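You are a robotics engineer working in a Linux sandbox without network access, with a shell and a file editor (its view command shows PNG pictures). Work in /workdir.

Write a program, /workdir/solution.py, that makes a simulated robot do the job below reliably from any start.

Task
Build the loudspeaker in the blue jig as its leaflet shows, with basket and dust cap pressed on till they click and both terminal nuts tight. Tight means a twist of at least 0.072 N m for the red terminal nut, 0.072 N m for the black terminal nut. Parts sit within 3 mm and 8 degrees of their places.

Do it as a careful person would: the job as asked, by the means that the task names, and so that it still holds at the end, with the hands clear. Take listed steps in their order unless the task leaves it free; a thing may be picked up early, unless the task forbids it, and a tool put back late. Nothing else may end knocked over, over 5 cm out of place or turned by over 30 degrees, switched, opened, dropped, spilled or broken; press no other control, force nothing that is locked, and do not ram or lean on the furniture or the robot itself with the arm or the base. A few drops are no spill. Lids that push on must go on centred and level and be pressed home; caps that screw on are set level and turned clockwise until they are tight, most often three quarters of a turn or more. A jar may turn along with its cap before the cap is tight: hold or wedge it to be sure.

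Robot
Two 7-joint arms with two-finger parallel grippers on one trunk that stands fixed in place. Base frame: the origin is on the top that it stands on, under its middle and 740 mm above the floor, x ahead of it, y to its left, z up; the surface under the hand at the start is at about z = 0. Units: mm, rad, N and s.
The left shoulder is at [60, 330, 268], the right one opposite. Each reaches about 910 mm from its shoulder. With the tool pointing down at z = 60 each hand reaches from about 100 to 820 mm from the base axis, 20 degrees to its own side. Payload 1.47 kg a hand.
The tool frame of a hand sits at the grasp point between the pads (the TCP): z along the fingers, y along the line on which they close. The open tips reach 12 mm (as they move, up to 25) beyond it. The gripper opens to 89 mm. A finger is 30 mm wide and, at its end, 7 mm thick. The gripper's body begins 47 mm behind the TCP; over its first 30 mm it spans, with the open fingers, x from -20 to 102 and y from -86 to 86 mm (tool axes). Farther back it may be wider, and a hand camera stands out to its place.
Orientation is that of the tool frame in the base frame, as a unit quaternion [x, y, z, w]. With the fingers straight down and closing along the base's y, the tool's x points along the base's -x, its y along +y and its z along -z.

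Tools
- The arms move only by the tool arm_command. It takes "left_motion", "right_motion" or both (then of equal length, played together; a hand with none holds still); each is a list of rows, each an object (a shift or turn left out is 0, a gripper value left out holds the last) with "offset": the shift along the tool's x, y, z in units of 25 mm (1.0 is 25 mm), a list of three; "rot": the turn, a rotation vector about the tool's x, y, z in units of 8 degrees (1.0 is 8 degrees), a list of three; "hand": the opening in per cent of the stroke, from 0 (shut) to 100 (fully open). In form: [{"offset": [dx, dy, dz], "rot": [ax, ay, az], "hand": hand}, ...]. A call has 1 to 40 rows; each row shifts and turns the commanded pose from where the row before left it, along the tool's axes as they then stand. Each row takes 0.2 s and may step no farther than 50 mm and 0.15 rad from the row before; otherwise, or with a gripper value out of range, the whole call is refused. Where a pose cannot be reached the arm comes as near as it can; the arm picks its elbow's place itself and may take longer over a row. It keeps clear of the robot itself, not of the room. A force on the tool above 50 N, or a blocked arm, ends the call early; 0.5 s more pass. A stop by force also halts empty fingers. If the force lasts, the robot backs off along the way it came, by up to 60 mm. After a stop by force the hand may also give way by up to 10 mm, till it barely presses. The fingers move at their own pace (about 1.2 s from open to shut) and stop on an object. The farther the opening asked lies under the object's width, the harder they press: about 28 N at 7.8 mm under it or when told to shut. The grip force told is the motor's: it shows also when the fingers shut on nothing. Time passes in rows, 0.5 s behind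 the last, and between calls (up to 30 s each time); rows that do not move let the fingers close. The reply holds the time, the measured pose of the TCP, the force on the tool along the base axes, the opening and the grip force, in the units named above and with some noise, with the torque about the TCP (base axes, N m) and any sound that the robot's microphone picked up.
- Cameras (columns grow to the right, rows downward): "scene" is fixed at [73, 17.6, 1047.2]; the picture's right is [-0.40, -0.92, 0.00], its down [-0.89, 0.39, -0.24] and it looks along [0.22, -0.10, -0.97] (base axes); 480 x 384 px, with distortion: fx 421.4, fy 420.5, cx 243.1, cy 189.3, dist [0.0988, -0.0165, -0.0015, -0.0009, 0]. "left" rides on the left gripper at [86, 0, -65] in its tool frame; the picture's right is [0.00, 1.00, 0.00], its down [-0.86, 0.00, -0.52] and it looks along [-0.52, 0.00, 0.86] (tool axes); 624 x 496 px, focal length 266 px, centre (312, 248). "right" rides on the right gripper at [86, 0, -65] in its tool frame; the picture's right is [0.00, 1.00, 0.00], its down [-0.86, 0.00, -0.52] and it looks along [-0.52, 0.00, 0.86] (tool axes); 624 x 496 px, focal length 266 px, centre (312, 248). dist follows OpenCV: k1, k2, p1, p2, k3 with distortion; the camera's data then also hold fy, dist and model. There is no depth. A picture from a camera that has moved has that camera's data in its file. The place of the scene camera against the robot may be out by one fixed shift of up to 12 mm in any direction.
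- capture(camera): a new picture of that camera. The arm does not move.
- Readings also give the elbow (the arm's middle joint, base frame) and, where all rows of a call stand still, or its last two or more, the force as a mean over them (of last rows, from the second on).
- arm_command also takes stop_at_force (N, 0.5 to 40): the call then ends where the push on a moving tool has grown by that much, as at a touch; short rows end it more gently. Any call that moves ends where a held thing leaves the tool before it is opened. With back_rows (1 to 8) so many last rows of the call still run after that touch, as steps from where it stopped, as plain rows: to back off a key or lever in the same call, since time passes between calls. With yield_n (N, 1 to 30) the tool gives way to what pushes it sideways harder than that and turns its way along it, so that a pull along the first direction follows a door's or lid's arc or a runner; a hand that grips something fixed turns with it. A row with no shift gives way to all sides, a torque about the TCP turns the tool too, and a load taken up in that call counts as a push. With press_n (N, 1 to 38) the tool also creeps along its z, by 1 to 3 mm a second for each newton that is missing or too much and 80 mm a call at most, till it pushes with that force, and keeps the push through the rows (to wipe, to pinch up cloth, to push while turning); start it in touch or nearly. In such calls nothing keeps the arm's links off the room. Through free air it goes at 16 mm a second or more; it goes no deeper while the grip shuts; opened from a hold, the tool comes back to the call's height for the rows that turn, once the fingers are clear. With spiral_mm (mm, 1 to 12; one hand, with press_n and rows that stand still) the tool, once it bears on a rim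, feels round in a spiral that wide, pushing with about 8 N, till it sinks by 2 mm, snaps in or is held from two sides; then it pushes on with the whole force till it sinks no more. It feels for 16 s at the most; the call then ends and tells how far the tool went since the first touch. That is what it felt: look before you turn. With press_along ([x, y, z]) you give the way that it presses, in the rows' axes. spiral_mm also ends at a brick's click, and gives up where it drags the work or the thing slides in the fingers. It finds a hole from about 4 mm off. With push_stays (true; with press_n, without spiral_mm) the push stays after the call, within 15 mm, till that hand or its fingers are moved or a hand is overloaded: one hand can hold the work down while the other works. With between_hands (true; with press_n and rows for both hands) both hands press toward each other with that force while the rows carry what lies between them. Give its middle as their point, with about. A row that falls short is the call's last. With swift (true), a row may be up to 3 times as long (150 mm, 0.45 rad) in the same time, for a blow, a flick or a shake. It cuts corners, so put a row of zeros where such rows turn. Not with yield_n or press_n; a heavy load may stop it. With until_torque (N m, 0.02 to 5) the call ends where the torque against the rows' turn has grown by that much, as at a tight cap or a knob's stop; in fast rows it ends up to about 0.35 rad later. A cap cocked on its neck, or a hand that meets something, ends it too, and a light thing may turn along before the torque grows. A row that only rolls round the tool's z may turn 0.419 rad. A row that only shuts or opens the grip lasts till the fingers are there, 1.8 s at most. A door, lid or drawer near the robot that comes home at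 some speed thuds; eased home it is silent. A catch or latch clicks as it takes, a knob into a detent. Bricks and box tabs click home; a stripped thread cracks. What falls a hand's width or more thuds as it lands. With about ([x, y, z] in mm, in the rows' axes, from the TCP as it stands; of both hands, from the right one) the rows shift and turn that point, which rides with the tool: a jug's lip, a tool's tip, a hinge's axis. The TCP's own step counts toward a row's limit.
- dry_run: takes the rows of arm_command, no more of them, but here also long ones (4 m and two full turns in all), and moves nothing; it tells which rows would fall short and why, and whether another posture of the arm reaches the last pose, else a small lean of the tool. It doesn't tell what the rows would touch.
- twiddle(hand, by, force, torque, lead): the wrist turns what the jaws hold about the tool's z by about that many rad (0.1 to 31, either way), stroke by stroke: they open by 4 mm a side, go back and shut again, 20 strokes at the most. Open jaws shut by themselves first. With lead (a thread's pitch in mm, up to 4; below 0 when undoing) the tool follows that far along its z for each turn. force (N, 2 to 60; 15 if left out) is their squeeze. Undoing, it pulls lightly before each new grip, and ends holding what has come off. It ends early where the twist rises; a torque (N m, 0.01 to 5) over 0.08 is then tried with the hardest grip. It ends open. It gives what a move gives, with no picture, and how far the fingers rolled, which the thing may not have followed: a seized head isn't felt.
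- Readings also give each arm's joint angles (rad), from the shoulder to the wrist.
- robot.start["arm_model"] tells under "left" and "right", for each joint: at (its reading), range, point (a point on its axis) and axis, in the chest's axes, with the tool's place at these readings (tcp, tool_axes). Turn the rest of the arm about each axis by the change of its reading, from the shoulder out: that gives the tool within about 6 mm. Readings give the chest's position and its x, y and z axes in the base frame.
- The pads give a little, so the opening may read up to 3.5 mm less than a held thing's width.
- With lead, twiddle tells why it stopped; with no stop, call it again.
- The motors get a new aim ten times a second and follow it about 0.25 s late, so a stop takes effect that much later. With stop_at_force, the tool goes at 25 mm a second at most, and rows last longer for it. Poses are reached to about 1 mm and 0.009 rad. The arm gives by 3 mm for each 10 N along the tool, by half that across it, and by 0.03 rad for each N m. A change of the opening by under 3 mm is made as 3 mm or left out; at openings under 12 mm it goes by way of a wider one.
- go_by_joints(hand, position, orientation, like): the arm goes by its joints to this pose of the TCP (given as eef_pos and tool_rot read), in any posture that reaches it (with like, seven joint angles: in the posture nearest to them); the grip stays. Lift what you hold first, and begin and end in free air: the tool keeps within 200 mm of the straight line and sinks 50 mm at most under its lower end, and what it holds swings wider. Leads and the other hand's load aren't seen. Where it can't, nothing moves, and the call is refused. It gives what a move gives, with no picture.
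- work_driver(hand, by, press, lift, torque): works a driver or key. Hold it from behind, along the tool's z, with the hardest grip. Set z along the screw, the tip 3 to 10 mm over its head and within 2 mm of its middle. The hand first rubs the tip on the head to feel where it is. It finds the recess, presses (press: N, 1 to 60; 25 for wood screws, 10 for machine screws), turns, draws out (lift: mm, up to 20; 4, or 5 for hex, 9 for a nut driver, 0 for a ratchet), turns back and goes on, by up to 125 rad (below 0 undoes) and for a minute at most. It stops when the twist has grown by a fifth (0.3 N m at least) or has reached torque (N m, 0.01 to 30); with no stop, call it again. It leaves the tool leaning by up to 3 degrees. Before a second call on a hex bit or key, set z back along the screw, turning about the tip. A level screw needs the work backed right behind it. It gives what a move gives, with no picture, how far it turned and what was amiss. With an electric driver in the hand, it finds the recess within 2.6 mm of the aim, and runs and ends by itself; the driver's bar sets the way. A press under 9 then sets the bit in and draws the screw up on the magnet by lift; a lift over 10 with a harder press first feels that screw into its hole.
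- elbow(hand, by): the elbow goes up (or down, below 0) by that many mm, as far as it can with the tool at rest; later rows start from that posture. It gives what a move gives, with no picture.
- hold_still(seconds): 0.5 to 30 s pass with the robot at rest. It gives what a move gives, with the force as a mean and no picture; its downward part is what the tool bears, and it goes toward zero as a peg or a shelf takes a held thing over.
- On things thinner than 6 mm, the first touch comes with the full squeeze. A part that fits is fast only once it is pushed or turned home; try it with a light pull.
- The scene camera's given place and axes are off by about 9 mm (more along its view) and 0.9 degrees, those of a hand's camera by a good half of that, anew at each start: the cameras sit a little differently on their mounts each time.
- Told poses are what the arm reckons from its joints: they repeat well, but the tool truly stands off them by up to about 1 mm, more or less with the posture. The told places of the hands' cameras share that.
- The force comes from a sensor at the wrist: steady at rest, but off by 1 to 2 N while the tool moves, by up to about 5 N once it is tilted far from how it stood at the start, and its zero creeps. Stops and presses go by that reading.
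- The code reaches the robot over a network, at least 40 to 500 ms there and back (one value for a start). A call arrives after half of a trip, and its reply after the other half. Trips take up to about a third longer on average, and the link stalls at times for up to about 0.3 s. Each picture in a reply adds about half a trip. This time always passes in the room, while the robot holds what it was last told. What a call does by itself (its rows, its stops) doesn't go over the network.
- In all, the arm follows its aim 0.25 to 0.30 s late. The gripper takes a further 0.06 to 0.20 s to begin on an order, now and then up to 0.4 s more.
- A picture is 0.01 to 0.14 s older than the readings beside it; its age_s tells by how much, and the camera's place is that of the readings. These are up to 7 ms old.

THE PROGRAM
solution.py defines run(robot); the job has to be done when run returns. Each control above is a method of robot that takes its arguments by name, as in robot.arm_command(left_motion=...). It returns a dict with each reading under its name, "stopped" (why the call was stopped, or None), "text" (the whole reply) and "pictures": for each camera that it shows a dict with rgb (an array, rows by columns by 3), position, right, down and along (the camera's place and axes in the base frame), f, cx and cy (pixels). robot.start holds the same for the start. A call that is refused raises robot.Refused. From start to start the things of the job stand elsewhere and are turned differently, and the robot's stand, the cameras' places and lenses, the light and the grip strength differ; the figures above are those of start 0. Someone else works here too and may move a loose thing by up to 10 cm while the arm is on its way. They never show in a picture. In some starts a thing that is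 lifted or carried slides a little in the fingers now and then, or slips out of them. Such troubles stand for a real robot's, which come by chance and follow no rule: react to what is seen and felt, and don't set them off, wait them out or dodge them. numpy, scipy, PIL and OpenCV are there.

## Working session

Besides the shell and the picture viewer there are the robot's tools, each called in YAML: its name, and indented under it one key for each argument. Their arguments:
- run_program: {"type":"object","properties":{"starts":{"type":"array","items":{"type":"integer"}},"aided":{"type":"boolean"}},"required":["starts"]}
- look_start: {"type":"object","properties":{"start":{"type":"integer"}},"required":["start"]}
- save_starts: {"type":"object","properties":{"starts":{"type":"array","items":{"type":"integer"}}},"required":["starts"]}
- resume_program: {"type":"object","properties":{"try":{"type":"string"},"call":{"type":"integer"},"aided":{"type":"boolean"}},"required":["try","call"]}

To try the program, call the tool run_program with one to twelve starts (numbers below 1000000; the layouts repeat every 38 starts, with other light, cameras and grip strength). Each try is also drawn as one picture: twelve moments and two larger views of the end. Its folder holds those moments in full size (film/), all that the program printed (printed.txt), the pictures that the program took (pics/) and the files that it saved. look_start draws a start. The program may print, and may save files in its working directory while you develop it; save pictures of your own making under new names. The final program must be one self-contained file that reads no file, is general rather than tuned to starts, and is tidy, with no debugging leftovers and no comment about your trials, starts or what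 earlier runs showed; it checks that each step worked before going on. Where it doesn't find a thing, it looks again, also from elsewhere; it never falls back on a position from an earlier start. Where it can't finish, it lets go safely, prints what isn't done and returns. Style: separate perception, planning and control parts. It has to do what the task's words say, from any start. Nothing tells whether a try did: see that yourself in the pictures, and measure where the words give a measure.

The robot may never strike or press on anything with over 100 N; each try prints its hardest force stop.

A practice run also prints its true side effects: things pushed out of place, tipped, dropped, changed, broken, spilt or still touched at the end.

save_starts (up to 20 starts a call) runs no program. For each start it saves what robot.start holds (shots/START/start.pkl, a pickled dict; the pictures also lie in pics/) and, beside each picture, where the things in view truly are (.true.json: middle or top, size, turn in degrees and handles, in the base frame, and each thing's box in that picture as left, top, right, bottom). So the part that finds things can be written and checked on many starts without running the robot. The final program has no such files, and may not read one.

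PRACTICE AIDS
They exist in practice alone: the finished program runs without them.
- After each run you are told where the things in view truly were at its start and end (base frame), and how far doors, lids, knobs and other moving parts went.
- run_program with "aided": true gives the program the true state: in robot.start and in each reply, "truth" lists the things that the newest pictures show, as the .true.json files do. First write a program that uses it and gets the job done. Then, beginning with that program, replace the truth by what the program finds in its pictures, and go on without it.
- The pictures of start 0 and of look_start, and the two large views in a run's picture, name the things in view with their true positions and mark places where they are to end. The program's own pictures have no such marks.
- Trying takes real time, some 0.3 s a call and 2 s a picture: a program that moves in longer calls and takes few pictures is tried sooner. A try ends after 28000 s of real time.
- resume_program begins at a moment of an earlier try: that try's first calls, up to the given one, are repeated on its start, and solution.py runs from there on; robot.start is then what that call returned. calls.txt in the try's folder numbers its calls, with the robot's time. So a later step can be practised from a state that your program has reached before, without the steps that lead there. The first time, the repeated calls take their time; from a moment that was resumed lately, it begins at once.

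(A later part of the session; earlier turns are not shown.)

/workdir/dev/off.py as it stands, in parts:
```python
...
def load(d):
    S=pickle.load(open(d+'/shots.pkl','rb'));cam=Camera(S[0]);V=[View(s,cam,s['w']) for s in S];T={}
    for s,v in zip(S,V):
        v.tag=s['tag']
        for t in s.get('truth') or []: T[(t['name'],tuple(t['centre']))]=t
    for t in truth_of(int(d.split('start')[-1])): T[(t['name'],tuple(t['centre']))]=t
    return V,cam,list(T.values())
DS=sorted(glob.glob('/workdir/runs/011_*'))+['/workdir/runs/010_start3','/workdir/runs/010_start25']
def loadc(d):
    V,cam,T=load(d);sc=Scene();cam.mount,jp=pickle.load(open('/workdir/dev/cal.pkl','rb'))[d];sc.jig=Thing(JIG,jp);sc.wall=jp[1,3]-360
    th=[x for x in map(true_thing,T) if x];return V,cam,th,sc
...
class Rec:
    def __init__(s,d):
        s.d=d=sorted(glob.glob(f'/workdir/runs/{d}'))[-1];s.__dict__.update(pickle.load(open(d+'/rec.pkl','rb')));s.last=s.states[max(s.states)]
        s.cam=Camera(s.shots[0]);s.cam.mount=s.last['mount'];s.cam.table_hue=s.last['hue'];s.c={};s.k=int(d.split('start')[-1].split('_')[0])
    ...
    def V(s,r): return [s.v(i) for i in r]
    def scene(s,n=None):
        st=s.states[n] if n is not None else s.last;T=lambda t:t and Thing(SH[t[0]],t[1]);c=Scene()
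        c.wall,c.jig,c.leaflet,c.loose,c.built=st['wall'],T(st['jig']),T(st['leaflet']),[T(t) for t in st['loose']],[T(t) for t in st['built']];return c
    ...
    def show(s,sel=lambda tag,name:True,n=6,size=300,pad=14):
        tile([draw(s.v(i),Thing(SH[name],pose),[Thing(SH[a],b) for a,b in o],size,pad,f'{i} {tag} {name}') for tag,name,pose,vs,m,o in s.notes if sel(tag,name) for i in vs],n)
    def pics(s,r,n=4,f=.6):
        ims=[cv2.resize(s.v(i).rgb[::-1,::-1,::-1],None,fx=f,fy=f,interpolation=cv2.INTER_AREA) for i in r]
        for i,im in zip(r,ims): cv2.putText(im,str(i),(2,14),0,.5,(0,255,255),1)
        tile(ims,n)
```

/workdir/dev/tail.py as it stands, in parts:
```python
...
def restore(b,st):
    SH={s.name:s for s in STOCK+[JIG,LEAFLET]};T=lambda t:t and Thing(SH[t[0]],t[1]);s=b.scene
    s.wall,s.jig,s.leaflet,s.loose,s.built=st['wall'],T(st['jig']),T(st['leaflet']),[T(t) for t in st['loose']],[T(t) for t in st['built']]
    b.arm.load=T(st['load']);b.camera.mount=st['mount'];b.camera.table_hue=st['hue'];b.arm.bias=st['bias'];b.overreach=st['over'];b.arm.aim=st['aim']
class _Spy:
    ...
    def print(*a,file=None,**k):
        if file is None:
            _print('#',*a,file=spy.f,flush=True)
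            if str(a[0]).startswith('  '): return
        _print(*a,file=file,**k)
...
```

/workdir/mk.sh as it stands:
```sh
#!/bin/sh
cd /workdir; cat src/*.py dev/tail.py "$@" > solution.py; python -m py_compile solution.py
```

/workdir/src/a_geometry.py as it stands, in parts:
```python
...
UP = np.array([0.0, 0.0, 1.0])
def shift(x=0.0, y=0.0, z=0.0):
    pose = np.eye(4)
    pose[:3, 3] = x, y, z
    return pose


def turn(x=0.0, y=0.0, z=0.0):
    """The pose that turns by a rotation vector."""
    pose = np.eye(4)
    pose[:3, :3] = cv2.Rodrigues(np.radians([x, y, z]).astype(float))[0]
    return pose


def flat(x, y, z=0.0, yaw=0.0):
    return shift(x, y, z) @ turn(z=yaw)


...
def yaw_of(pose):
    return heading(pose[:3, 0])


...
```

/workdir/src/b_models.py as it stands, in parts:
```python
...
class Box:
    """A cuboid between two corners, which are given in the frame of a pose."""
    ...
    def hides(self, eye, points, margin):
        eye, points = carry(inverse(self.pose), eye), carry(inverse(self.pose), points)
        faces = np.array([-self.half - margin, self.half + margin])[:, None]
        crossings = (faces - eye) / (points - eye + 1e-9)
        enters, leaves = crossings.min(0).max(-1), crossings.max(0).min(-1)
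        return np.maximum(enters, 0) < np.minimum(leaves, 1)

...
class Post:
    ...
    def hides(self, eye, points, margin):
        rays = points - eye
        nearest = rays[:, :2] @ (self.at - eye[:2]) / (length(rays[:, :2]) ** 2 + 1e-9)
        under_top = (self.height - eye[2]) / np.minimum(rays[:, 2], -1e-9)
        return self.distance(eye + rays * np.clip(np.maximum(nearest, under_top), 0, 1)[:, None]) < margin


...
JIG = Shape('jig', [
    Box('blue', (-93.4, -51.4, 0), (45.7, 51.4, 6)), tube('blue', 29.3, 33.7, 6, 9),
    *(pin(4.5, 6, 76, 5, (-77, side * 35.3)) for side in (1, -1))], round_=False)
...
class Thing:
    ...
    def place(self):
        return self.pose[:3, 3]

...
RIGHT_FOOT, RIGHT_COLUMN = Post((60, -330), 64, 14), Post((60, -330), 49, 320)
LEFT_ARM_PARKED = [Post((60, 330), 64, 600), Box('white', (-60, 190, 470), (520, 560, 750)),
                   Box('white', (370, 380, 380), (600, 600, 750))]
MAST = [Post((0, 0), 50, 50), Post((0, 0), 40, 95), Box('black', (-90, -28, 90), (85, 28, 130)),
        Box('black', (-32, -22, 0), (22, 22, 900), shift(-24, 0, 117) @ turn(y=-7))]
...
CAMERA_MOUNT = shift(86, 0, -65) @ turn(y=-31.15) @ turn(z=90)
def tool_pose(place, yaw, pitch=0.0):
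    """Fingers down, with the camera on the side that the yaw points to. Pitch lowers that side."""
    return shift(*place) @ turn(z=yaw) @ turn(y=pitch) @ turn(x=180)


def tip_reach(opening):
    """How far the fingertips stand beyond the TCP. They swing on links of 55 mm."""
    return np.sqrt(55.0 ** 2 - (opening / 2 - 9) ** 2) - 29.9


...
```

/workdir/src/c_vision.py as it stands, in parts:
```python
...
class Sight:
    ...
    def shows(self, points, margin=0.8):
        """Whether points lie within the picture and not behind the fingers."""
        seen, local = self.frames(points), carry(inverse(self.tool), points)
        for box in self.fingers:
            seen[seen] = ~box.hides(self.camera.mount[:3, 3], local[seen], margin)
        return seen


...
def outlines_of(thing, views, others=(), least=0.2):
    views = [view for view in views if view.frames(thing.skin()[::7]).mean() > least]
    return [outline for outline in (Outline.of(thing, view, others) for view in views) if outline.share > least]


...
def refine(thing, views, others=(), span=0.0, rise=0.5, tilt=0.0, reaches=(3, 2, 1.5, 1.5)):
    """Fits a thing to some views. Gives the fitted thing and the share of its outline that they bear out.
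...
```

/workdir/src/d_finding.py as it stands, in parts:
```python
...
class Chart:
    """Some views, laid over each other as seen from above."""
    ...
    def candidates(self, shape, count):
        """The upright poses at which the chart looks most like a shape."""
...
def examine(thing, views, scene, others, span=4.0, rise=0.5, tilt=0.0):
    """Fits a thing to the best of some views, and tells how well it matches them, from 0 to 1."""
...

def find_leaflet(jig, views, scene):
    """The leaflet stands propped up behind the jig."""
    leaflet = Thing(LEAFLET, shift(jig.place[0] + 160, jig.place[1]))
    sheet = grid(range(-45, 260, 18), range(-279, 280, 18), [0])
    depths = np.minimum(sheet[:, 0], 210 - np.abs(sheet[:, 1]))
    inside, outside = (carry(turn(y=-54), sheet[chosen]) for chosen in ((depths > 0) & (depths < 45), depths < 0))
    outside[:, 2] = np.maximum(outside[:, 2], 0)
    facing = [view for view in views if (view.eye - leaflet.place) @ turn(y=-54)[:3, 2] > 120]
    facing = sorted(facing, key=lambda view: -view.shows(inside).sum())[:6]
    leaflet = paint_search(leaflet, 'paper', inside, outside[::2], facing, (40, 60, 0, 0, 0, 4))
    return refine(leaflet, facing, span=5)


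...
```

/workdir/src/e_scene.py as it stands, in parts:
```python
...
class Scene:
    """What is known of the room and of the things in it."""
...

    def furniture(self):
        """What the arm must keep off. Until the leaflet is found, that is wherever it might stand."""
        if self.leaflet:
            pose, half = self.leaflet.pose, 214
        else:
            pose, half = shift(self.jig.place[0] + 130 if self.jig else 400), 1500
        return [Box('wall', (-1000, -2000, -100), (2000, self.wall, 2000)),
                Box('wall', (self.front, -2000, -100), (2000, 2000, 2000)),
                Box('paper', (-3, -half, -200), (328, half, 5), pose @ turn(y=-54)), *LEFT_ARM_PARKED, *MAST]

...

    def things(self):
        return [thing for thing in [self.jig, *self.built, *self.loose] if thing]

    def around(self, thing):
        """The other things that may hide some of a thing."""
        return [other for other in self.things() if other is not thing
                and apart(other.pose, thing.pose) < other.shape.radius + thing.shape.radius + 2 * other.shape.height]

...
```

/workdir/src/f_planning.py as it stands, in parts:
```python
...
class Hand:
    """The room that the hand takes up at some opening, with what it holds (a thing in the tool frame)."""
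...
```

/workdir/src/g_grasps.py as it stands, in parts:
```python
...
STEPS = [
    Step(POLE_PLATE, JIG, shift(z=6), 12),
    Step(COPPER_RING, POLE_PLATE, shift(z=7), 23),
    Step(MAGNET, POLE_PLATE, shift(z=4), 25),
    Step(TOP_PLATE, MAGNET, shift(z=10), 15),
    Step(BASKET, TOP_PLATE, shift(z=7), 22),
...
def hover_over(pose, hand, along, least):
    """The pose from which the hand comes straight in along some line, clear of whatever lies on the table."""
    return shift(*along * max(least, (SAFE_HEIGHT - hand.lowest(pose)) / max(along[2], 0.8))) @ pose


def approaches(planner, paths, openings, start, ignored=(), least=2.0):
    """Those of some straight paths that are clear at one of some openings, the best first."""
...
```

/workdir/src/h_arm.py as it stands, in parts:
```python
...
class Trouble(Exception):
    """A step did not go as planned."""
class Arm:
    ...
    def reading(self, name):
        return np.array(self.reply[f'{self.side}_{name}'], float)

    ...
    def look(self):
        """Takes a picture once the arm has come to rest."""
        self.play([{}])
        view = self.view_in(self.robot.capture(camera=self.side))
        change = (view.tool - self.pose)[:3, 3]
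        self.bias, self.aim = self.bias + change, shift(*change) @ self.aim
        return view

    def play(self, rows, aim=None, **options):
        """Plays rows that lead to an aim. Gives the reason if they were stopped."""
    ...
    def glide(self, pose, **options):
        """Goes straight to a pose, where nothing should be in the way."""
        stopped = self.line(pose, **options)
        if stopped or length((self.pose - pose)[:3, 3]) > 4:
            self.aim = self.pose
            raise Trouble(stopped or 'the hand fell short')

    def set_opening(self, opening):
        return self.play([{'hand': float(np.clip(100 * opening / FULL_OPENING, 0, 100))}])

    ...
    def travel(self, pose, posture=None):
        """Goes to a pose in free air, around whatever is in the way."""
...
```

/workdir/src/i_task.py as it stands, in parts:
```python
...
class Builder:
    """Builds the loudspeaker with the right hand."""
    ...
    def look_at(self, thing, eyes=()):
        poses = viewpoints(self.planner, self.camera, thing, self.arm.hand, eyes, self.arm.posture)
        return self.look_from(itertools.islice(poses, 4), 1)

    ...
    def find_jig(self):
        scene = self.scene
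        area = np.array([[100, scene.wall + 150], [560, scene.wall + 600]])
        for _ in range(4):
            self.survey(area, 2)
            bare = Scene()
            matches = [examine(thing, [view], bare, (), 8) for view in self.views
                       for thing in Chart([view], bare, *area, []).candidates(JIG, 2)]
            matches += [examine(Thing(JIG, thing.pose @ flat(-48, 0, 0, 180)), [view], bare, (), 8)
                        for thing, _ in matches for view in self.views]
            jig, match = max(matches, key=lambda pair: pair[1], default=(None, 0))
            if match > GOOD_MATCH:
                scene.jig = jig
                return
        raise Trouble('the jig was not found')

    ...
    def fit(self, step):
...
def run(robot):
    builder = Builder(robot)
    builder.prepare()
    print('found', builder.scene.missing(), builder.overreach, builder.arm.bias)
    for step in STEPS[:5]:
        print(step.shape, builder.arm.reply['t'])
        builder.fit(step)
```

View /workdir/v/a.jpg

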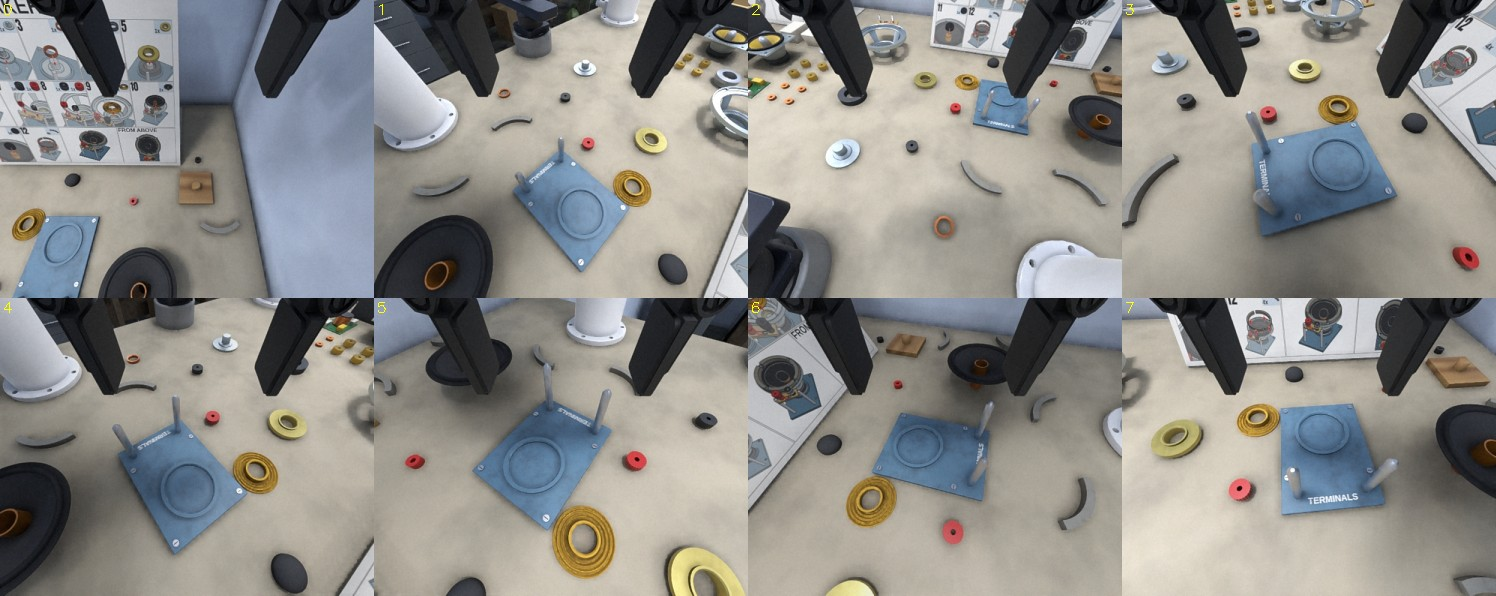

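```bash
cd /workdir && cat > /tmp/a.py <<'E'
exec(open('/workdir/dev/off.py').read())
R=Rec('012*');R.cam.mount=CAMERA_MOUNT;V=R.V(range(8));wall=R.last['wall']
area = np.array([[100, wall + 150], [560, wall + 600]]);bare=Scene()
for v in V[:3]:
    for th in Chart([v], bare, *area, []).candidates(JIG, 2):
        f,m=examine(th,[v],bare,(),8);o=outlines_of(f,[v])
        print(v.index,th.place,round(yaw_of(th.pose)),f.place,round(yaw_of(f.pose)),m,o and o[0].share)
        for w in V[:3]:
            f2,m=examine(Thing(JIG, f.pose @ flat(-48, 0, 0, 180)),[w],bare,(),8);print('   flip',w.index,f2.place,round(yaw_of(f2.pose)),m)
E
python /tmp/a.py
```

```text
0 [ 350.5 -246.     0. ] -90 [ 356.93 -237.32   -0.01] -90 0.15625 0.5106382978723404
   flip 0 [ 352.87 -185.15   -0.02] 92 0.21238938053097348
   flip 1 [ 349.39 -187.03   -0.01] 90 0.3930635838150289
   flip 2 [ 356.84 -195.47    0.01] 90 0.6341463414634146
0 [ 352. -246.    0.] -90 [ 357.12 -237.42   -0.02] -90 0.13402061855670103 0.5159574468085106
   flip 0 [ 352.61 -185.47   -0.04] 92 0.2300884955752212
   flip 1 [ 349.34 -187.02   -0.03] 90 0.38372093023255816
   flip 2 [ 356.92 -195.52   -0.02] 90 0.6504065040650406
1 [ 356.5 -228.     0. ] 0 [ 364.95 -228.03    0.01] -2 0.27722772277227725 1.0
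   flip 0 [ 316.98 -226.26    0.01] 178 0.0
   flip 1 [ 324.88 -229.05   -0.03] 180 0.4
   flip 2 [ 324.29 -232.46    0.03] 180 0.24775071841914478
1 [ 329.5 -228.     0. ] 180 [ 336.46 -229.01   -0.09] 180 0.5481927710843374 1.0
   flip 0 [ 384.46 -229.07   -0.09] 0 0.0
   flip 1 [ 384.46 -229.07   -0.09] 0 0.0
   flip 2 [ 384.46 -229.07   -0.09] 0 0.0
2 [ 350.5 -253.5    0. ] -90 [ 356.29 -251.21    0.02] -90 0.30813573365006147 0.9
   flip 0 [ 354.15 -195.14   -0.  ] 87 0.14150943396226415
   flip 1 [ 348.32 -194.37    0.02] 92 0.25106553373665647
   flip 2 [ 356.68 -203.22    0.02] 90 0.0
2 [ 352.  -253.5    0. ] -90 [ 356.3  -251.15    0.02] -90 0.3083719191939066 0.9
   flip 0 [ 354.87 -195.27    0.  ] 88 0.08490566037735849
   flip 1 [ 349.09 -195.34    0.04] 90 0.23121387283236994
   flip 2 [ 356.67 -203.15    0.02] 90 0.0
```

```bash
cd /workdir && python - <<'E'
import re
p='src/e_scene.py';s=open(p).read()
old=s[s.index("    def furniture(self):"):s.index("    def things(self):")]
new='''    def furniture(self, wary=True):
        """What the arm must keep off. Until the leaflet is found, being wary adds all places where it might stand."""
        blocks = [Box('wall', (-1000, -2000, -100), (2000, self.wall, 2000)),
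                  Box('wall', (self.front, -2000, -100), (2000, 2000, 2000)), *LEFT_ARM_PARKED, *MAST]
        if self.leaflet:
            pose, half = self.leaflet.pose, 214
        elif wary:
            pose, half = shift(self.jig.place[0] + 130 if self.jig else 400), 1500
        else:
            return blocks
        return [*blocks, Box('paper', (-3, -half, -200), (328, half, 5), pose @ turn(y=-54))]

    def in_sight(self, sight, points):
        """Whether neither the fingers, nor the room, nor the robot's base hide some points."""
        seen = sight.shows(points, 2)
        for block in self.furniture(wary=False) + [RIGHT_COLUMN, RIGHT_FOOT]:
            seen[seen] = ~block.hides(sight.eye, points[seen], 0)
        return seen

'''
open(p,'w').write(s.replace(old,new))
E
cat > /tmp/a.py <<'E'
exec(open('/workdir/dev/off.py').read())
def find_jig(views,scene,area):
    guesses=[thing for view in views for thing in Chart([view], scene, *area, []).candidates(JIG, 1)]
    guesses+=[Thing(JIG, thing.pose @ flat(-48, 0, 0, 180)) for thing in guesses]
    out=[]
    for g in guesses:
        fits=[examine(g,[view],scene,(),14) for view in views]
        out.append((sum(m for _,m in fits),max(fits,key=lambda p:p[1])))
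    out.sort(key=lambda p:-p[0])
    return [(round(a,2),t.place[:2].round(),round(yaw_of(t.pose)),round(m,2)) for a,(t,m) in out]
R=Rec('012*');R.cam.mount=CAMERA_MOUNT;V=R.V(range(3));wall=R.last['wall']
sets=[(V,wall,'18')]
for d in DS:
    V,cam,th,sc=loadc(d);cam.mount=CAMERA_MOUNT;sets.append((V[:3],sc.wall,d[-8:]+str(sc.jig.place.round())))
for V,wall,n in sets:
    sc=Scene();sc.wall=wall;area = np.array([[100, wall + 150], [560, wall + 600]]);t=time.time()
    r=find_jig(V,sc,area);print(n,r[0],[x for x in r if abs(x[2])>8][:1],round(time.time()-t,1))
E
python /tmp/a.py
```

```text
18 (2.01, array([ 394., -229.]), 0, 0.85) [(1.38, array([ 351., -232.]), -180, 0.5)] 2.3
1_start0[ 386. -135.   -0.] (2.67, array([ 377., -131.]), 0, 0.9) [(1.86, array([ 344., -137.]), -180, 0.76)] 2.6
_start14[ 336. -385.   -0.] (1.43, array([ 336., -388.]), 0, 0.77) [(1.05, array([ 288., -383.]), 180, 0.57)] 2.1
_start18[ 385. -233.   -0.] (2.21, array([ 393., -229.]), 0, 0.91) [(1.42, array([ 332., -235.]), -180, 0.53)] 2.3
_start24[ 336. -186.   -0.] (1.87, array([ 344., -192.]), 0, 0.63) [(1.31, array([ 291., -192.]), -180, 0.48)] 2.3
_start26[ 385. -236.   -0.] (2.58, array([ 382., -234.]), 0, 0.89) [(1.75, array([ 342., -234.]), 180, 0.75)] 2.2
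_start33[ 385. -235.   -0.] (1.58, array([ 394., -228.]), 1, 0.62) [(1.1, array([ 324., -243.]), -179, 0.57)] 2.2
1_start5[ 385. -135.   -0.] (2.21, array([ 385., -136.]), 0, 0.79) [(1.44, array([ 338., -134.]), -180, 0.51)] 2.3
_start66[ 387. -135.    0.] (2.24, array([ 383., -138.]), 0, 0.83) [(1.23, array([ 343., -132.]), 180, 0.47)] 2.3
_start69[ 284. -134.   -0.] (2.71, array([ 289., -133.]), 0, 0.97) [(1.28, array([ 235., -140.]), -180, 0.65)] 2.1
0_start3[ 383. -336.   -0.] (2.64, array([ 381., -330.]), 1, 0.91) [(1.9, array([ 338., -336.]), 180, 0.7)] 2.6
_start25[ 384. -435.   -0.] (0.77, array([ 386., -442.]), 0, 0.47) [(0.52, array([ 339., -442.]), 180, 0.35)] 2.2
```

```bash
cd /workdir && python - <<'E'
p='src/d_finding.py';s=open(p).read()
s=s.replace('''def find_leaflet(''','''def find_jig(views, scene, area):
    """The jig, or None. The camera's mount is not known well yet, so each view is matched by itself."""
    guesses = [thing for view in views for thing in Chart([view], scene, *area, []).candidates(JIG, 1)]
    guesses += [Thing(JIG, thing.pose @ flat(-48, 0, 0, 180)) for thing in guesses]
    fits = max(([examine(guess, [view], scene, (), 14) for view in views] for guess in guesses),
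               key=lambda fits: sum(match for _, match in fits), default=[])
    return max(fits, key=lambda fit: fit[1])[0] if sum(match for _, match in fits) > 1.3 else None


def find_leaflet(''')
open(p,'w').write(s)
p='src/i_task.py';s=open(p).read()
old=s[s.index("            bare = Scene()"):s.index("        raise Trouble('the jig was not found')")]
s=s.replace(old,'''            scene.jig = find_jig(self.views, scene, area)
            if scene.jig:
                return
''')
open(p,'w').write(s)
E
./mk.sh
```

```text
(no output)
```

run_program:
  starts: [18]

```text
start 18: the program ran to its end; ended at 312 s after 213 calls; force stops 0; side effects: none; picture: runs/013_start18/film.png
truly, at the start (base frame, mm): pole plate middle [167.0, 25.0, 11.0], turned -144.0 degrees; copper ring middle [100.0, -170.0, 3.0], turned 75.0 degrees; ring magnet middle [301.0, 82.0, 6.0], turned 124.0 degrees; top plate middle [392.0, -56.0, 6.0], turned 114.0 degrees; red terminal collar middle [460.0, -349.0, 4.0], turned 14.0 degrees; black terminal collar middle [558.0, -487.0, 4.0], turned -44.0 degrees; yellow spider middle [417.0, -152.0, 4.0], turned 83.0 degrees; speaker cone middle [324.0, -391.0, 24.0], turned 167.0 degrees; gasket segment middle [181.0, -207.0, 5.0], turned 62.0 degrees; gasket segment middle [212.0, -361.0, 5.0], turned -119.0 degrees; gasket segment middle [412.0, -524.0, 5.0], turned 92.0 degrees; speaker basket middle [500.0, 93.0, 29.0], turned 103.0 degrees; red terminal nut middle [319.0, -142.0, 6.0], turned 153.0 degrees; black terminal nut middle [208.0, -87.0, 6.0], turned -21.0 degrees; dust cap middle [506.0, -206.0, 7.0], turned 108.0 degrees; cone stand middle [490.0, -480.0, 12.0], turned -90.0 degrees
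truly, at the end (base frame, mm): pole plate middle [385.0, -235.0, 17.0], turned 157.0 degrees; copper ring middle [385.0, -234.0, 17.0], turned -15.0 degrees; ring magnet middle [385.0, -235.0, 17.0], turned 78.0 degrees; top plate middle [386.0, -235.0, 26.0], turned 24.0 degrees; red terminal collar middle [460.0, -349.0, 4.0], turned 14.0 degrees; black terminal collar middle [558.0, -487.0, 4.0], turned -44.0 degrees; yellow spider middle [417.0, -152.0, 4.0], turned 83.0 degrees; speaker cone middle [324.0, -391.0, 24.0], turned 167.0 degrees; gasket segment middle [270.0, -540.0, 5.0], turned -37.0 degrees; gasket segment middle [181.0, -207.0, 5.0], turned 62.0 degrees; gasket segment middle [212.0, -361.0, 5.0], turned -119.0 degrees; gasket segment middle [412.0, -524.0, 5.0], turned 92.0 degrees; speaker basket middle [373.0, -235.0, 58.0], turned -89.0 degrees; red terminal nut middle [319.0, -142.0, 6.0], turned 153.0 degrees; black terminal nut middle [208.0, -87.0, 6.0], turned -21.0 degrees; dust cap middle [506.0, -206.0, 7.0], turned 108.0 degrees
found [] -0.1669709655352385 [ 0.58637558  1.03613929 -0.77606263]
pole plate 113.9
copper ring 149.1
ring magnet 213.1
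top plate 246.5
basket 279.5
cpu 29
```

```bash
cd /workdir && grep '^#' runs/013_start18/log.txt | cut -c1-260; grep -B2 '#   seat' runs/013_start18/log.txt | grep -v '^#' | cut -c1-420 | tail -8; cat > /tmp/a.py <<'E'
exec(open('/workdir/dev/off.py').read())
R=Rec('013*');R.show(size=250)
E
python /tmp/a.py
```

```text
# found [] -0.1669709655352385 [ 0.58637558  1.03613929 -0.77606263]
# pole plate 113.9
#   locate pole plate [-0.1  0.1  0.1  0.   0.   0. ] [166.8  27.2   0.9] 0.97
#   grasp pole plate 0 True width 18.5 27.4 [0.5 0.1 0. ] [ 0.5  0.2  0.1  0.   0.1 -0. ]
#   load [0.2 0.  0.2 0.  0.  0. ] 0.66 [-0.  -0.   1.  -0.1  1.5 -0. ] 0.76
#   load [ 0.   0.1  0.1 -0.  -0.   0. ] 0.82 [-0.1  0.   0.9  0.   1.3 -0. ] 0.95
#   seat [0.3 0.4 0.7 0.1 0.1 0.2] [0.  0.1 0.1] stopped in row 8 (right hand): the force on the tool changed by as much as was asked; the commanded pose now lies on the row's line, as far along as the tool got
#   built [ 0.3 -0.2  1.  -0.5  0.   0. ] [ 385.9 -233.3    7. ] 0.92
# copper ring 149.1
#   locate copper ring [0.5 0.2 0.5 0.  0.  0. ] [  99.8 -168.8   -0.5] 0.97
#   grasp copper ring 18 False width 25.5 28.0 [ 0.5 -0.2  0.6] [-0.3 -0.1  0.  -0.2 -0.   0.1]
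#   load [-0.3 -0.1  0.1  0.   0.  -0. ] 0.91 [-1.  -0.1  0.7  0.2 -0.8 -0.1] 0.93
#   load [-0.3  0.  -0.1 -0.   0.  -0. ] 0.94 [-0.8 -0.   0.5 -0.1 -1.   0. ] 0.95
#   aside [114.  -70.5   0. ] [ 0.7  0.4 -1.  -0.  -0.  -0.2] [0.5 0.1 0.9]
#   locate copper ring [ 0.1 -0.5 -0.6  0.   0.   0. ] [114.8 -70.6  -0.6] 1.0
#   grasp copper ring 0 True width 25.5 27.6 [ 0.6 -0.2 -0.3] [-0.1 -0.3 -0.4 -0.2  0.  -0. ]
#   load [ 0.3 -0.  -0.1 -0.   0.  -0. ] 0.98 [-0.6 -0.   0.6 -0.  -1.5  0. ] 0.99
#   load [ 0.4  0.  -0.  -0.  -0.  -0. ] 0.95 [-1.  -0.   0.9  0.  -2.4  0. ] 0.98
#   seat [ 0.7  0.3 -0.7  0.   0.  -0.2] [ 0.1 -0.2  2.4] None
#   built [ 0.5  0.3 -0.8 -0.3  1.2  0. ] [ 386.4 -233.1   13.2] 0.92
# ring magnet 213.1
#   locate ring magnet [0.2 0.1 0.1 0.  0.  0. ] [300.8  84.3   0. ] 0.95
#   grasp ring magnet 0 True width 57.7 27.3 [ 0.2 -0.2  0.4] [ 0.1  0.3 -0.1  0.1  0.   0.1]
#   load [-0.5 -0.   0.1  0.  -0.  -0. ] 0.88 [-0.8 -0.   0.3 -0.1 -0.4  0. ] 0.92
#   load [-0.4 -0.   0.1  0.   0.   0. ] 0.7 [-0.7 -0.   0.2  0.3 -0.3  0. ] 0.72
#   seat [0.5 0.  0.4 0.  0.  0. ] [ 0.5 -0.1  0.4] stopped in row 14 (right hand): the force on the tool changed by as much as was asked; the commanded pose now lies on the row's line, as far along as the tool got
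#   built [-0.2  0.3 -0.2 -0.3  0.9 -0. ] [ 385.6 -233.    10.8] 0.87
# top plate 246.5
#   locate top plate [ 0.1 -0.  -0.1  0.   0.   0. ] [392.8 -53.6   0.4] 0.96
#   grasp top plate 0 True width 53.5 27.2 [ 0.5 -0.1  0.3] [ 0.3  0.4  0.3 -0.3  0.  -0. ]
#   load [ 0.   0.  -0.2 -0.  -0.   0. ] 0.66 [ 0.5  0.  -1.   0.2 -0.2  0. ] 0.73
#   load [ 0.1 -0.  -0.1 -0.   0.  -0. ] 0.71 [-0.3 -0.   0.1  0.  -1.7 -0. ] 0.89
#   seat [ 0.2  0.2 -0.7 -0.  -0.1  0.2] [ 0.  -0.5  1.8] None
#   built [ 0.4  0.3 -0.  -1.3  0.  -0. ] [ 386.  -232.7   20.8] 0.84
# basket 279.5
#   locate basket [ 0.3  0.1  0.1  0.   0.  -0.1] [487.6  91.9   0.4] 0.81
#   grasp basket 0 True width 17.8 28.0 [ 0.4 -0.8  0.2] [ 0.2  0.3 -0.1  0.1 -0.1  0. ]
#   load [ 0.3  0.1 -0.1  0.  -0.  -0.2] 0.86 [ 0.4  0.1 -0.2 -0.   0.  -0.2] 0.86
#   load [ 0.4  0.1 -0.2 -0.  -0.   0.7] 0.88 [ 0.4  0.1 -0.2 -0.1 -0.1  0.5] 0.86
#   seat [ 0.7  0.   1.2 -0.1  0.1  0. ] [ 0.3 -0.2  0.8] stopped in row 12 (right hand): the force on the tool changed by as much as was asked; the commanded pose now lies on the row's line, as far along as the tool got
#   built [ 0.5 -0.3  1.8  0.   0.   0.4] [ 386.5 -233.1   29.6] 0.88
--
133 arm_command {'right_motion': (13, {'offset': [0.001, -0.001, 0.076], 'rot': [0.0, 0.0, 0.0]}), 'stop_at_force': 5.0} -> 205.5 [386.4, -234.7, 39.6] [0.1, -0.2, 2.4] [0.05, 0.01, 0.0] 25.5 28.0 [0.297, -0.021, -0.012, 2.716, -0.007, 0.447, -1.278] ["right joints allow a turn about the tool's z of: [4.189, -1.745]"]
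--
157 arm_command {'right_motion': (14, {'offset': [-0.0, -0.0, 0.077], 'rot': [0.0, 0.0, 0.0]}), 'stop_at_force': 5.0} -> 239.1 [386.0, -234.3, 35.5] [0.5, -0.1, 0.4] [0.01, 0.09, 0.01] 57.7 26.7 [0.276, -0.007, 0.009, 2.719, 0.0, 0.428, 0.806] ["right joints allow a turn about the tool's z of: [2.269, -3.84]", "stopped in row 14 (right hand): the force on the tool changed by as much as was asked; the commanded pose n
--
181 arm_command {'right_motion': (9, {'offset': [-0.002, 0.001, 0.077], 'rot': [0.0, 0.0, 0.0]}), 'stop_at_force': 5.0} -> 272.5 [385.7, -234.2, 45.7] [0.0, -0.5, 1.8] [0.02, 0.1, 0.0] 53.5 26.7 [0.227, -0.044, 0.061, 2.714, 0.003, 0.473, -0.246] ["right joints allow a turn about the tool's z of: [3.316, -2.793]"]
--
206 arm_command {'right_motion': (12, {'offset': [-0.001, -0.001, 0.079], 'rot': [0.0, 0.0, 0.0]}), 'stop_at_force': 5.0} -> 305.7 [441.7, -233.2, 84.9] [0.3, -0.2, 0.8] [0.04, 0.03, 0.01] 17.8 28.2 [0.23, 0.0, 0.017, 2.505, 0.0, 0.641, 1.81] ["right joints allow a turn about the tool's z of: [1.222, -4.712]", "stopped in row 12 (right hand): the force on the tool changed by as much as was asked; the commanded pose n
```

View /workdir/v/a.jpg

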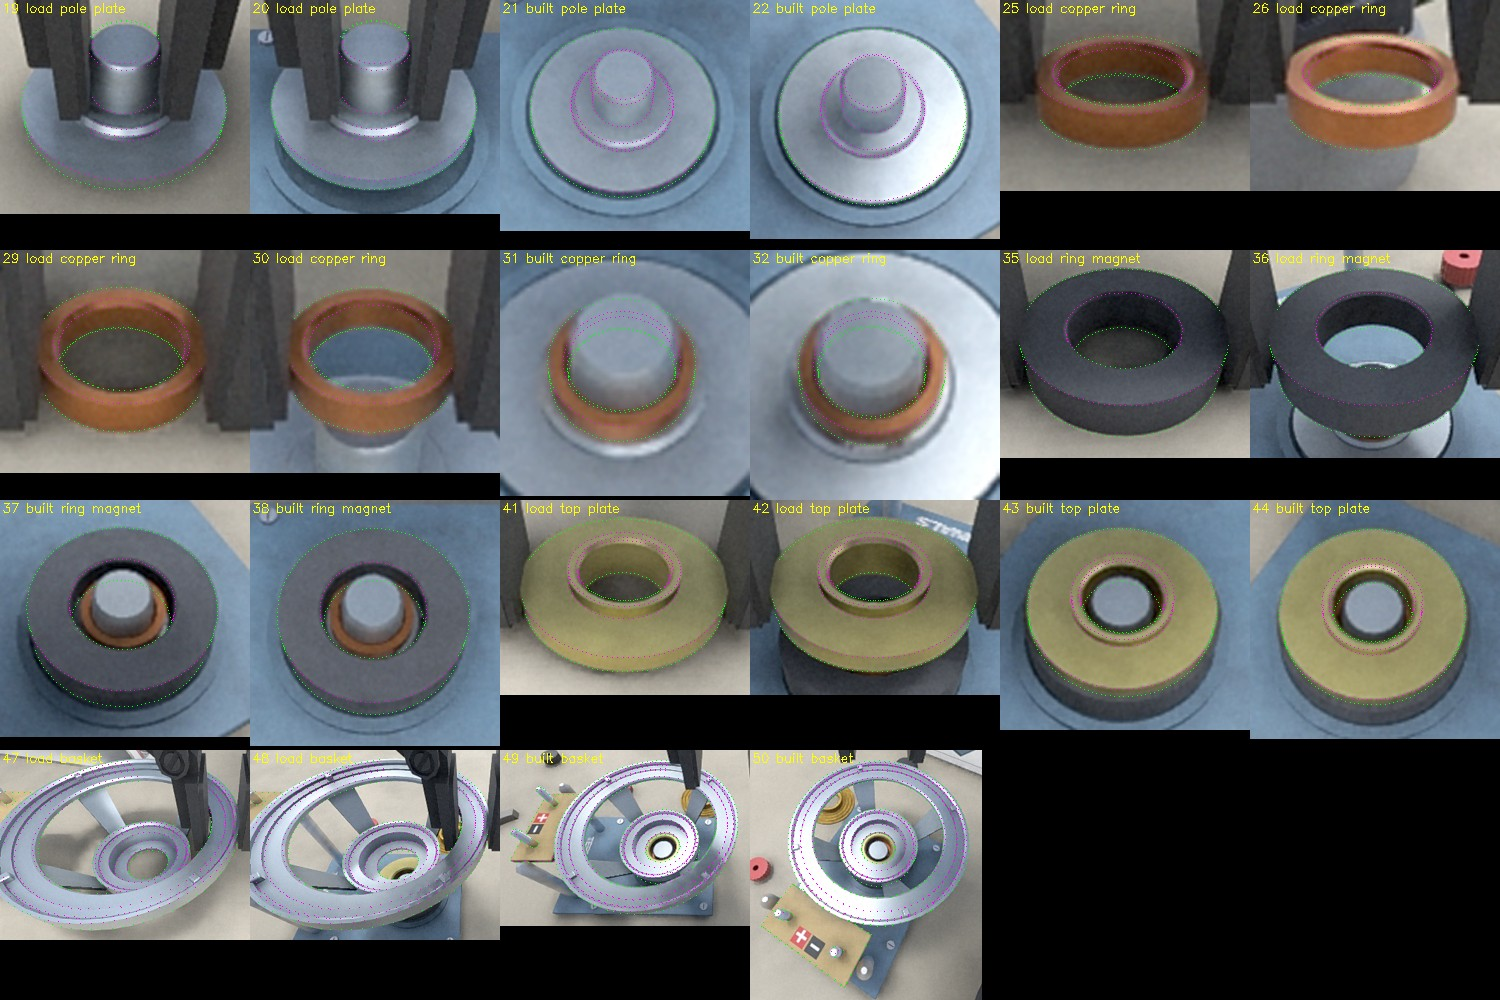

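```bash
cd /workdir && tail -3 runs/013_start18/calls.txt | cut -c1-200; cat > dev/x1.py <<'E'
def resume(robot,run,n=None):
    b=Builder.__new__(Builder);R=_pk.load(open(f'/workdir/runs/{run}/rec.pkl','rb'))
    if 'right' not in robot.start.get('pictures',{}) or 'arm_model' not in robot.start:
        print('  start keys',list(robot.start));s0=_pk.load(open(f"/workdir/shots/{int(run.split('start')[1].split('_')[0])%38}/start.pkl",'rb'));robot.start={**s0,**robot.start,'pictures':{'right':R['shots'][0]}}
    b.__init__(robot);restore(b,R['states'][n or max(R['states'])]);b.arm.aim=b.arm.pose;return b
E
cat > dev/x2.py <<'E'
def experiment(robot):
    b=resume(robot,'013_start18');arm=b.arm
    basket=b.scene.built[-1];hand=Hand(56)
    poses=[tool_pose(basket.place+(14+tip_reach(56))*UP,yaw) for yaw in range(0,360,30)]
    way=approaches(b.planner,[(hover_over(p,hand,UP,0),shift(z=4)@p) for p in poses],[56],arm.posture)[0]
    arm.set_opening(56);arm.travel(way.hover,way.posture);arm.glide(way.pose,stop_at_force=5)
    for f in (3,8,12,16,20,25,30,38,3):
        arm.play([{}]*5,press_n=f);print(f,arm.pose[:3,3].round(1),arm.reading('contact_force'),arm.opening,[l for l in arm.reply['text'].split('\n') if not re.match('left|right|chest|t:',l)],[k for k in arm.reply if not re.match('left|right|chest',k)])
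    arm.glide(way.hover)
    views=[b.look()];views+=b.look_at(basket,[views[0].eye]);f,s=refine(basket,views,b.scene.around(basket),2,2,2);print(f.place,s);basket.pose=f.pose
    for step in STEPS[5:7]: b.fit(step)
E
./mk.sh dev/x1.py dev/x2.py
```

```text
211 310.9 s go_by_joints
212 311.7 s arm_command
213 311.8 s capture
```

resume_program:
  try: "013_start18"
  call: 213

```text
start 18: the program crashed; ended at 393 s after 54 calls; force stops 0; side effects: none; picture: runs/014_start18/film.png
truly, at the start (base frame, mm): pole plate middle [167.0, 25.0, 11.0], turned -144.0 degrees; copper ring middle [100.0, -170.0, 3.0], turned 75.0 degrees; ring magnet middle [301.0, 82.0, 6.0], turned 124.0 degrees; top plate middle [392.0, -56.0, 6.0], turned 114.0 degrees; red terminal collar middle [460.0, -349.0, 4.0], turned 14.0 degrees; black terminal collar middle [558.0, -487.0, 4.0], turned -44.0 degrees; yellow spider middle [417.0, -152.0, 4.0], turned 83.0 degrees; speaker cone middle [324.0, -391.0, 24.0], turned 167.0 degrees; gasket segment middle [181.0, -207.0, 5.0], turned 62.0 degrees; gasket segment middle [212.0, -361.0, 5.0], turned -119.0 degrees; gasket segment middle [412.0, -524.0, 5.0], turned 92.0 degrees; speaker basket middle [500.0, 93.0, 29.0], turned 103.0 degrees; red terminal nut middle [319.0, -142.0, 6.0], turned 153.0 degrees; black terminal nut middle [208.0, -87.0, 6.0], turned -21.0 degrees; dust cap middle [506.0, -206.0, 7.0], turned 108.0 degrees; cone stand middle [490.0, -480.0, 12.0], turned -90.0 degrees
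truly, at the end (base frame, mm): pole plate middle [385.0, -234.0, 17.0], turned 157.0 degrees; ring magnet middle [386.0, -234.0, 17.0], turned 78.0 degrees; top plate middle [386.0, -234.0, 26.0], turned 25.0 degrees; red terminal collar middle [476.0, -278.0, 4.0], turned 14.0 degrees; black terminal collar middle [309.0, -254.0, 71.0], turned -61.0 degrees; yellow spider middle [417.0, -152.0, 4.0], turned 83.0 degrees; speaker cone middle [324.0, -391.0, 24.0], turned 167.0 degrees; gasket segment middle [181.0, -207.0, 5.0], turned 62.0 degrees; gasket segment middle [212.0, -361.0, 5.0], turned -119.0 degrees; speaker basket middle [373.0, -234.0, 57.0], turned -89.0 degrees; red terminal nut middle [319.0, -142.0, 6.0], turned 153.0 degrees; black terminal nut middle [208.0, -87.0, 6.0], turned -21.0 degrees; dust cap middle [506.0, -206.0, 7.0], turned 108.0 degrees; cone stand middle [490.0, -480.0, 12.0], turned -90.0 degrees; loudspeaker leaflet middle [639.0, -235.0, 133.0], turned -90.0 degrees; two-way speaker leaflet middle [639.0, 490.0, 133.0], turned -90.0 degrees
3 [ 386.5 -232.9   68.3] [ 0.5 -0.4  2.6] 56.3 [] ['stopped', 'text', 't', 'pictures']
8 [ 387.2 -232.5   65.2] [ 0.3 -0.8  5.6] 56.3 [] ['stopped', 'text', 't', 'pictures']
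12 [ 387.2 -232.    64.1] [-2.6 -2.3 14.3] 55.6 [] ['stopped', 'text', 't', 'pictures']
16 [ 388.  -232.4   64.6] [-2.  -0.9 14.7] 53.2 [] ['stopped', 'text', 't', 'pictures']
20 [ 388.4 -232.5   64.2] [-3.6 -1.8 20.3] 53.9 [] ['stopped', 'text', 't', 'pictures']
25 [ 389.2 -232.7   60.6] [-7.  -5.4 30.3] 59.1 ['heard: snap'] ['stopped', 'text', 't', 'heard', 'pictures']
30 [ 391.3 -233.4   58.8] [-0.7 -4.7 22.2] 61.2 [] ['stopped', 'text', 't', 'pictures']
38 [ 391.5 -233.2   58.8] [-6.2 -7.2 38.3] 60.9 [] ['stopped', 'text', 't', 'pictures']
3 [ 389.7 -233.1   63.1] [-1.3 -0.4  2.3] 56.3 ['stopped in row 4 (right hand): the held thing left the tool; the commanded pose is now the measured one'] ['stopped', 'text', 't', 'stopped in row 4 (right hand)', 'pictures']
[ 386.13339874 -232.65794999   28.18687859] 0.8914318845137137
cpu 6
Traceback (most recent call last):
  File "solution.py", line 1639, in run
    try: (globals().get('experiment') or _run)(spy)
         ~~~~~~~~~~~~~~~~~~~~~~~~~~~~~~~~~~~~~^^^^^
  File "solution.py", line 1657, in experiment
    for step in STEPS[5:7]: b.fit(step)
                            ~~~~~^^^^^^
  File "solution.py", line 1568, in fit
    if not self.take(self.search(step.shape), ways_for):
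           ~~~~~~~~~^^^^^^^^^^^^^^^^^^^^^^^^^^^^^^^^^^^
  File "solution.py", line 1498, in take
    raise Trouble(f'the fingers missed the {thing.shape}')
<run_path>.Trouble: the fingers missed the red collar
```

```bash
cd /workdir && cat > lg <<'E'
#!/bin/sh
# lg RUN FROM TO : compact call log
sed -E "s/\"right joints allow[^\"]*\",? ?//; s/'right_motion': //; s/'hand': 'right', //; s/'like': \[[^]]*\]//; s/'rot': \[-?0.0, -?0.0, -?0.0\]//; s/; the commanded pose[^'\"]*//; s/ \(right hand\)//; s/the force on the tool changed by as much as was asked/force/; s/arm_command/ac/; s/go_by_joints/gj/; s/\[[-0-9., ]*\] (\[[^0-9-].*|\[\])$/\1/; s/'offset': //; s/, /,/g" /workdir/runs/$1*/log.txt | awk -v a=${2:-0} -v b=${3:-99999} '$1+0>0{n=$1} n>=a&&n<=b' | grep -v -e ' capture ' -e 'ac {(1,{})}' | cut -c1-${4:-220}
E
chmod +x lg; ./lg 014 17; cat > /tmp/a.py <<'E'
exec(open('/workdir/dev/off.py').read())
R=Rec('014*');R.pics(range(2,len(R.shots)))
E
python /tmp/a.py
```

```text
# [ 386.13339874 -232.65794999   28.18687859] 0.8914318845137137
19 ac {(1,{'hand': 31.496})} -> 342.8 [372.7,-224.2,159.8] [0.5,-0.2,0.1] [0.05,0.08,0.01] 28.3 0.1 []
20 gj {'position': [544.77,-477.47,107.21],} -> 345.3 [544.8,-477.1,107.2] [0.5,-0.2,0.1] [0.04,0.08,0.0] 28.3 0.1 []
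23 gj {'position': [544.4,-478.94,143.1],} -> 348.1 [544.5,-479.2,143.1] [0.5,-0.4,0.0] [0.07,0.09,0.0] 28.3 0.1 []
24 gj {'position': [557.65,-491.41,148.88],} -> 351.5 [558.0,-492.2,148.9] [0.3,-0.7,0.2] [0.11,0.04,0.0] 28.3 0.1 []
25 gj {'position': [557.65,-491.41,113.88],} -> 352.4 [557.4,-491.3,113.8] [0.6,-0.2,0.5] [0.03,0.07,0.01] 28.3 0.1 []
#   locate black collar [ 558.4 -485.3   -0.4] 0.95
28 ac {(3,{[-0.005,0.007,1.16],}),'stop_at_force': 5.0} -> 357.4 [558.3,-491.5,26.6] [0.2,-0.8,0.1] [0.12,0.02,0.0] 28.3 0.0 []
29 ac {(1,{'hand': 0.0})} -> 358.8 [558.2,-491.7,26.6] [0.3,-0.6,0.0] [0.1,0.04,0.0] 14.3 28.2 []
#   grasp black collar 0 True width 14.3 28.2 [ 0.3 -0.6  0. ] [-0.   0.  -0.3  0.2  0.   0. ]
#   load [ 0.3  0.1  0.  -0.   0.  -0. ] 0.89 [-0.4  0.   0.6  0.3 -1.1  0. ] 0.89
32 ac {(6,{[0.001,0.001,-0.586],})} -> 361.5 [558.1,-491.6,114.7] [0.6,-0.1,0.1] [0.02,0.08,0.0] 14.3 27.2 []
33 gj {'position': [445.46,-318.44,142.83],} -> 364.7 [446.1,-318.5,142.8] [0.8,-0.1,0.0] [0.01,0.11,0.01] 14.3 27.7 []
34 gj {'position': [307.22,-258.21,132.97],} -> 366.1 [307.6,-258.6,132.5] [1.0,-0.2,0.2] [0.03,0.14,0.0] 14.3 27.9 []
35 ac {(1,{[-0.001,0.0,0.32],})} -> 366.9 [307.3,-258.6,125.2] [0.9,-0.2,0.0] [0.03,0.13,0.01] 14.3 28.0 []
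#   load [0.3 0.  0.1 0.  0.  0. ] 0.97 [-0.3  0.   0.6  0.1 -0.7 -0. ] 0.97
38 ac {(14,{[-0.001,0.0,0.077],}),'stop_at_force': 5.0} -> 370.4 [307.9,-258.4,109.6] [0.5,-0.3,0.2] [0.04,0.07,0.01] 14.3 27.9 ["stopped in row 10: force's line,as far along as the tool got"]
#   seat [ 0.5 -0.3  0.2] stopped in row 10: force's line,as far along as the tool got
39 ac {(1,{'hand': 24.747})} -> 372.2 [307.8,-258.3,110.6] [0.5,0.0,-0.1] [0.01,0.06,0.0] 21.7 0.0 []
40 ac {(2,{[0.001,0.001,-0.47],})} -> 373.2 [306.8,-258.6,134.1] [0.3,-0.2,0.5] [0.03,0.05,0.01] 21.7 0.1 []
43 gj {'position': [324.28,-254.86,173.35],} -> 377.1 [324.8,-255.0,173.6] [0.2,-0.2,0.4] [0.03,0.03,0.0] 21.7 0.1 []
#   built [ 309.4 -252.2   66.8] 0.98
46 ac {(1,{'hand': 31.496})} -> 380.4 [324.7,-255.0,173.4] [0.5,-0.5,0.2] [0.07,0.07,0.01] 27.6 0.1 []
47 gj {'position': [459.97,-364.74,106.99],} -> 382.8 [460.5,-365.3,106.4] [0.2,-0.2,0.3] [0.03,0.03,0.01] 27.6 0.0 []
50 gj {'position': [456.42,-346.72,113.82],} -> 387.0 [456.3,-346.7,113.6] [0.4,-0.3,0.2] [0.04,0.06,0.0] 27.6 0.2 []
#   locate red collar [ 461.2 -347.9   -0.1] 0.96
53 ac {(3,{[-0.002,-0.005,1.157],}),'stop_at_force': 5.0} -> 392.0 [456.2,-346.6,27.2] [0.5,-0.3,-0.1] [0.06,0.07,0.01] 27.6 0.0 []
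54 ac {(1,{'hand': 0.0})} -> 393.4 [456.2,-346.6,27.1] [0.5,-0.4,0.0] [0.06,0.07,0.01] 0.0 22.8 []
#   grasp red collar 0 True width 0.0 22.8 [ 0.5 -0.4  0. ] [-0.3 -0.3  0.1  0.1  0.2  0.1]
```

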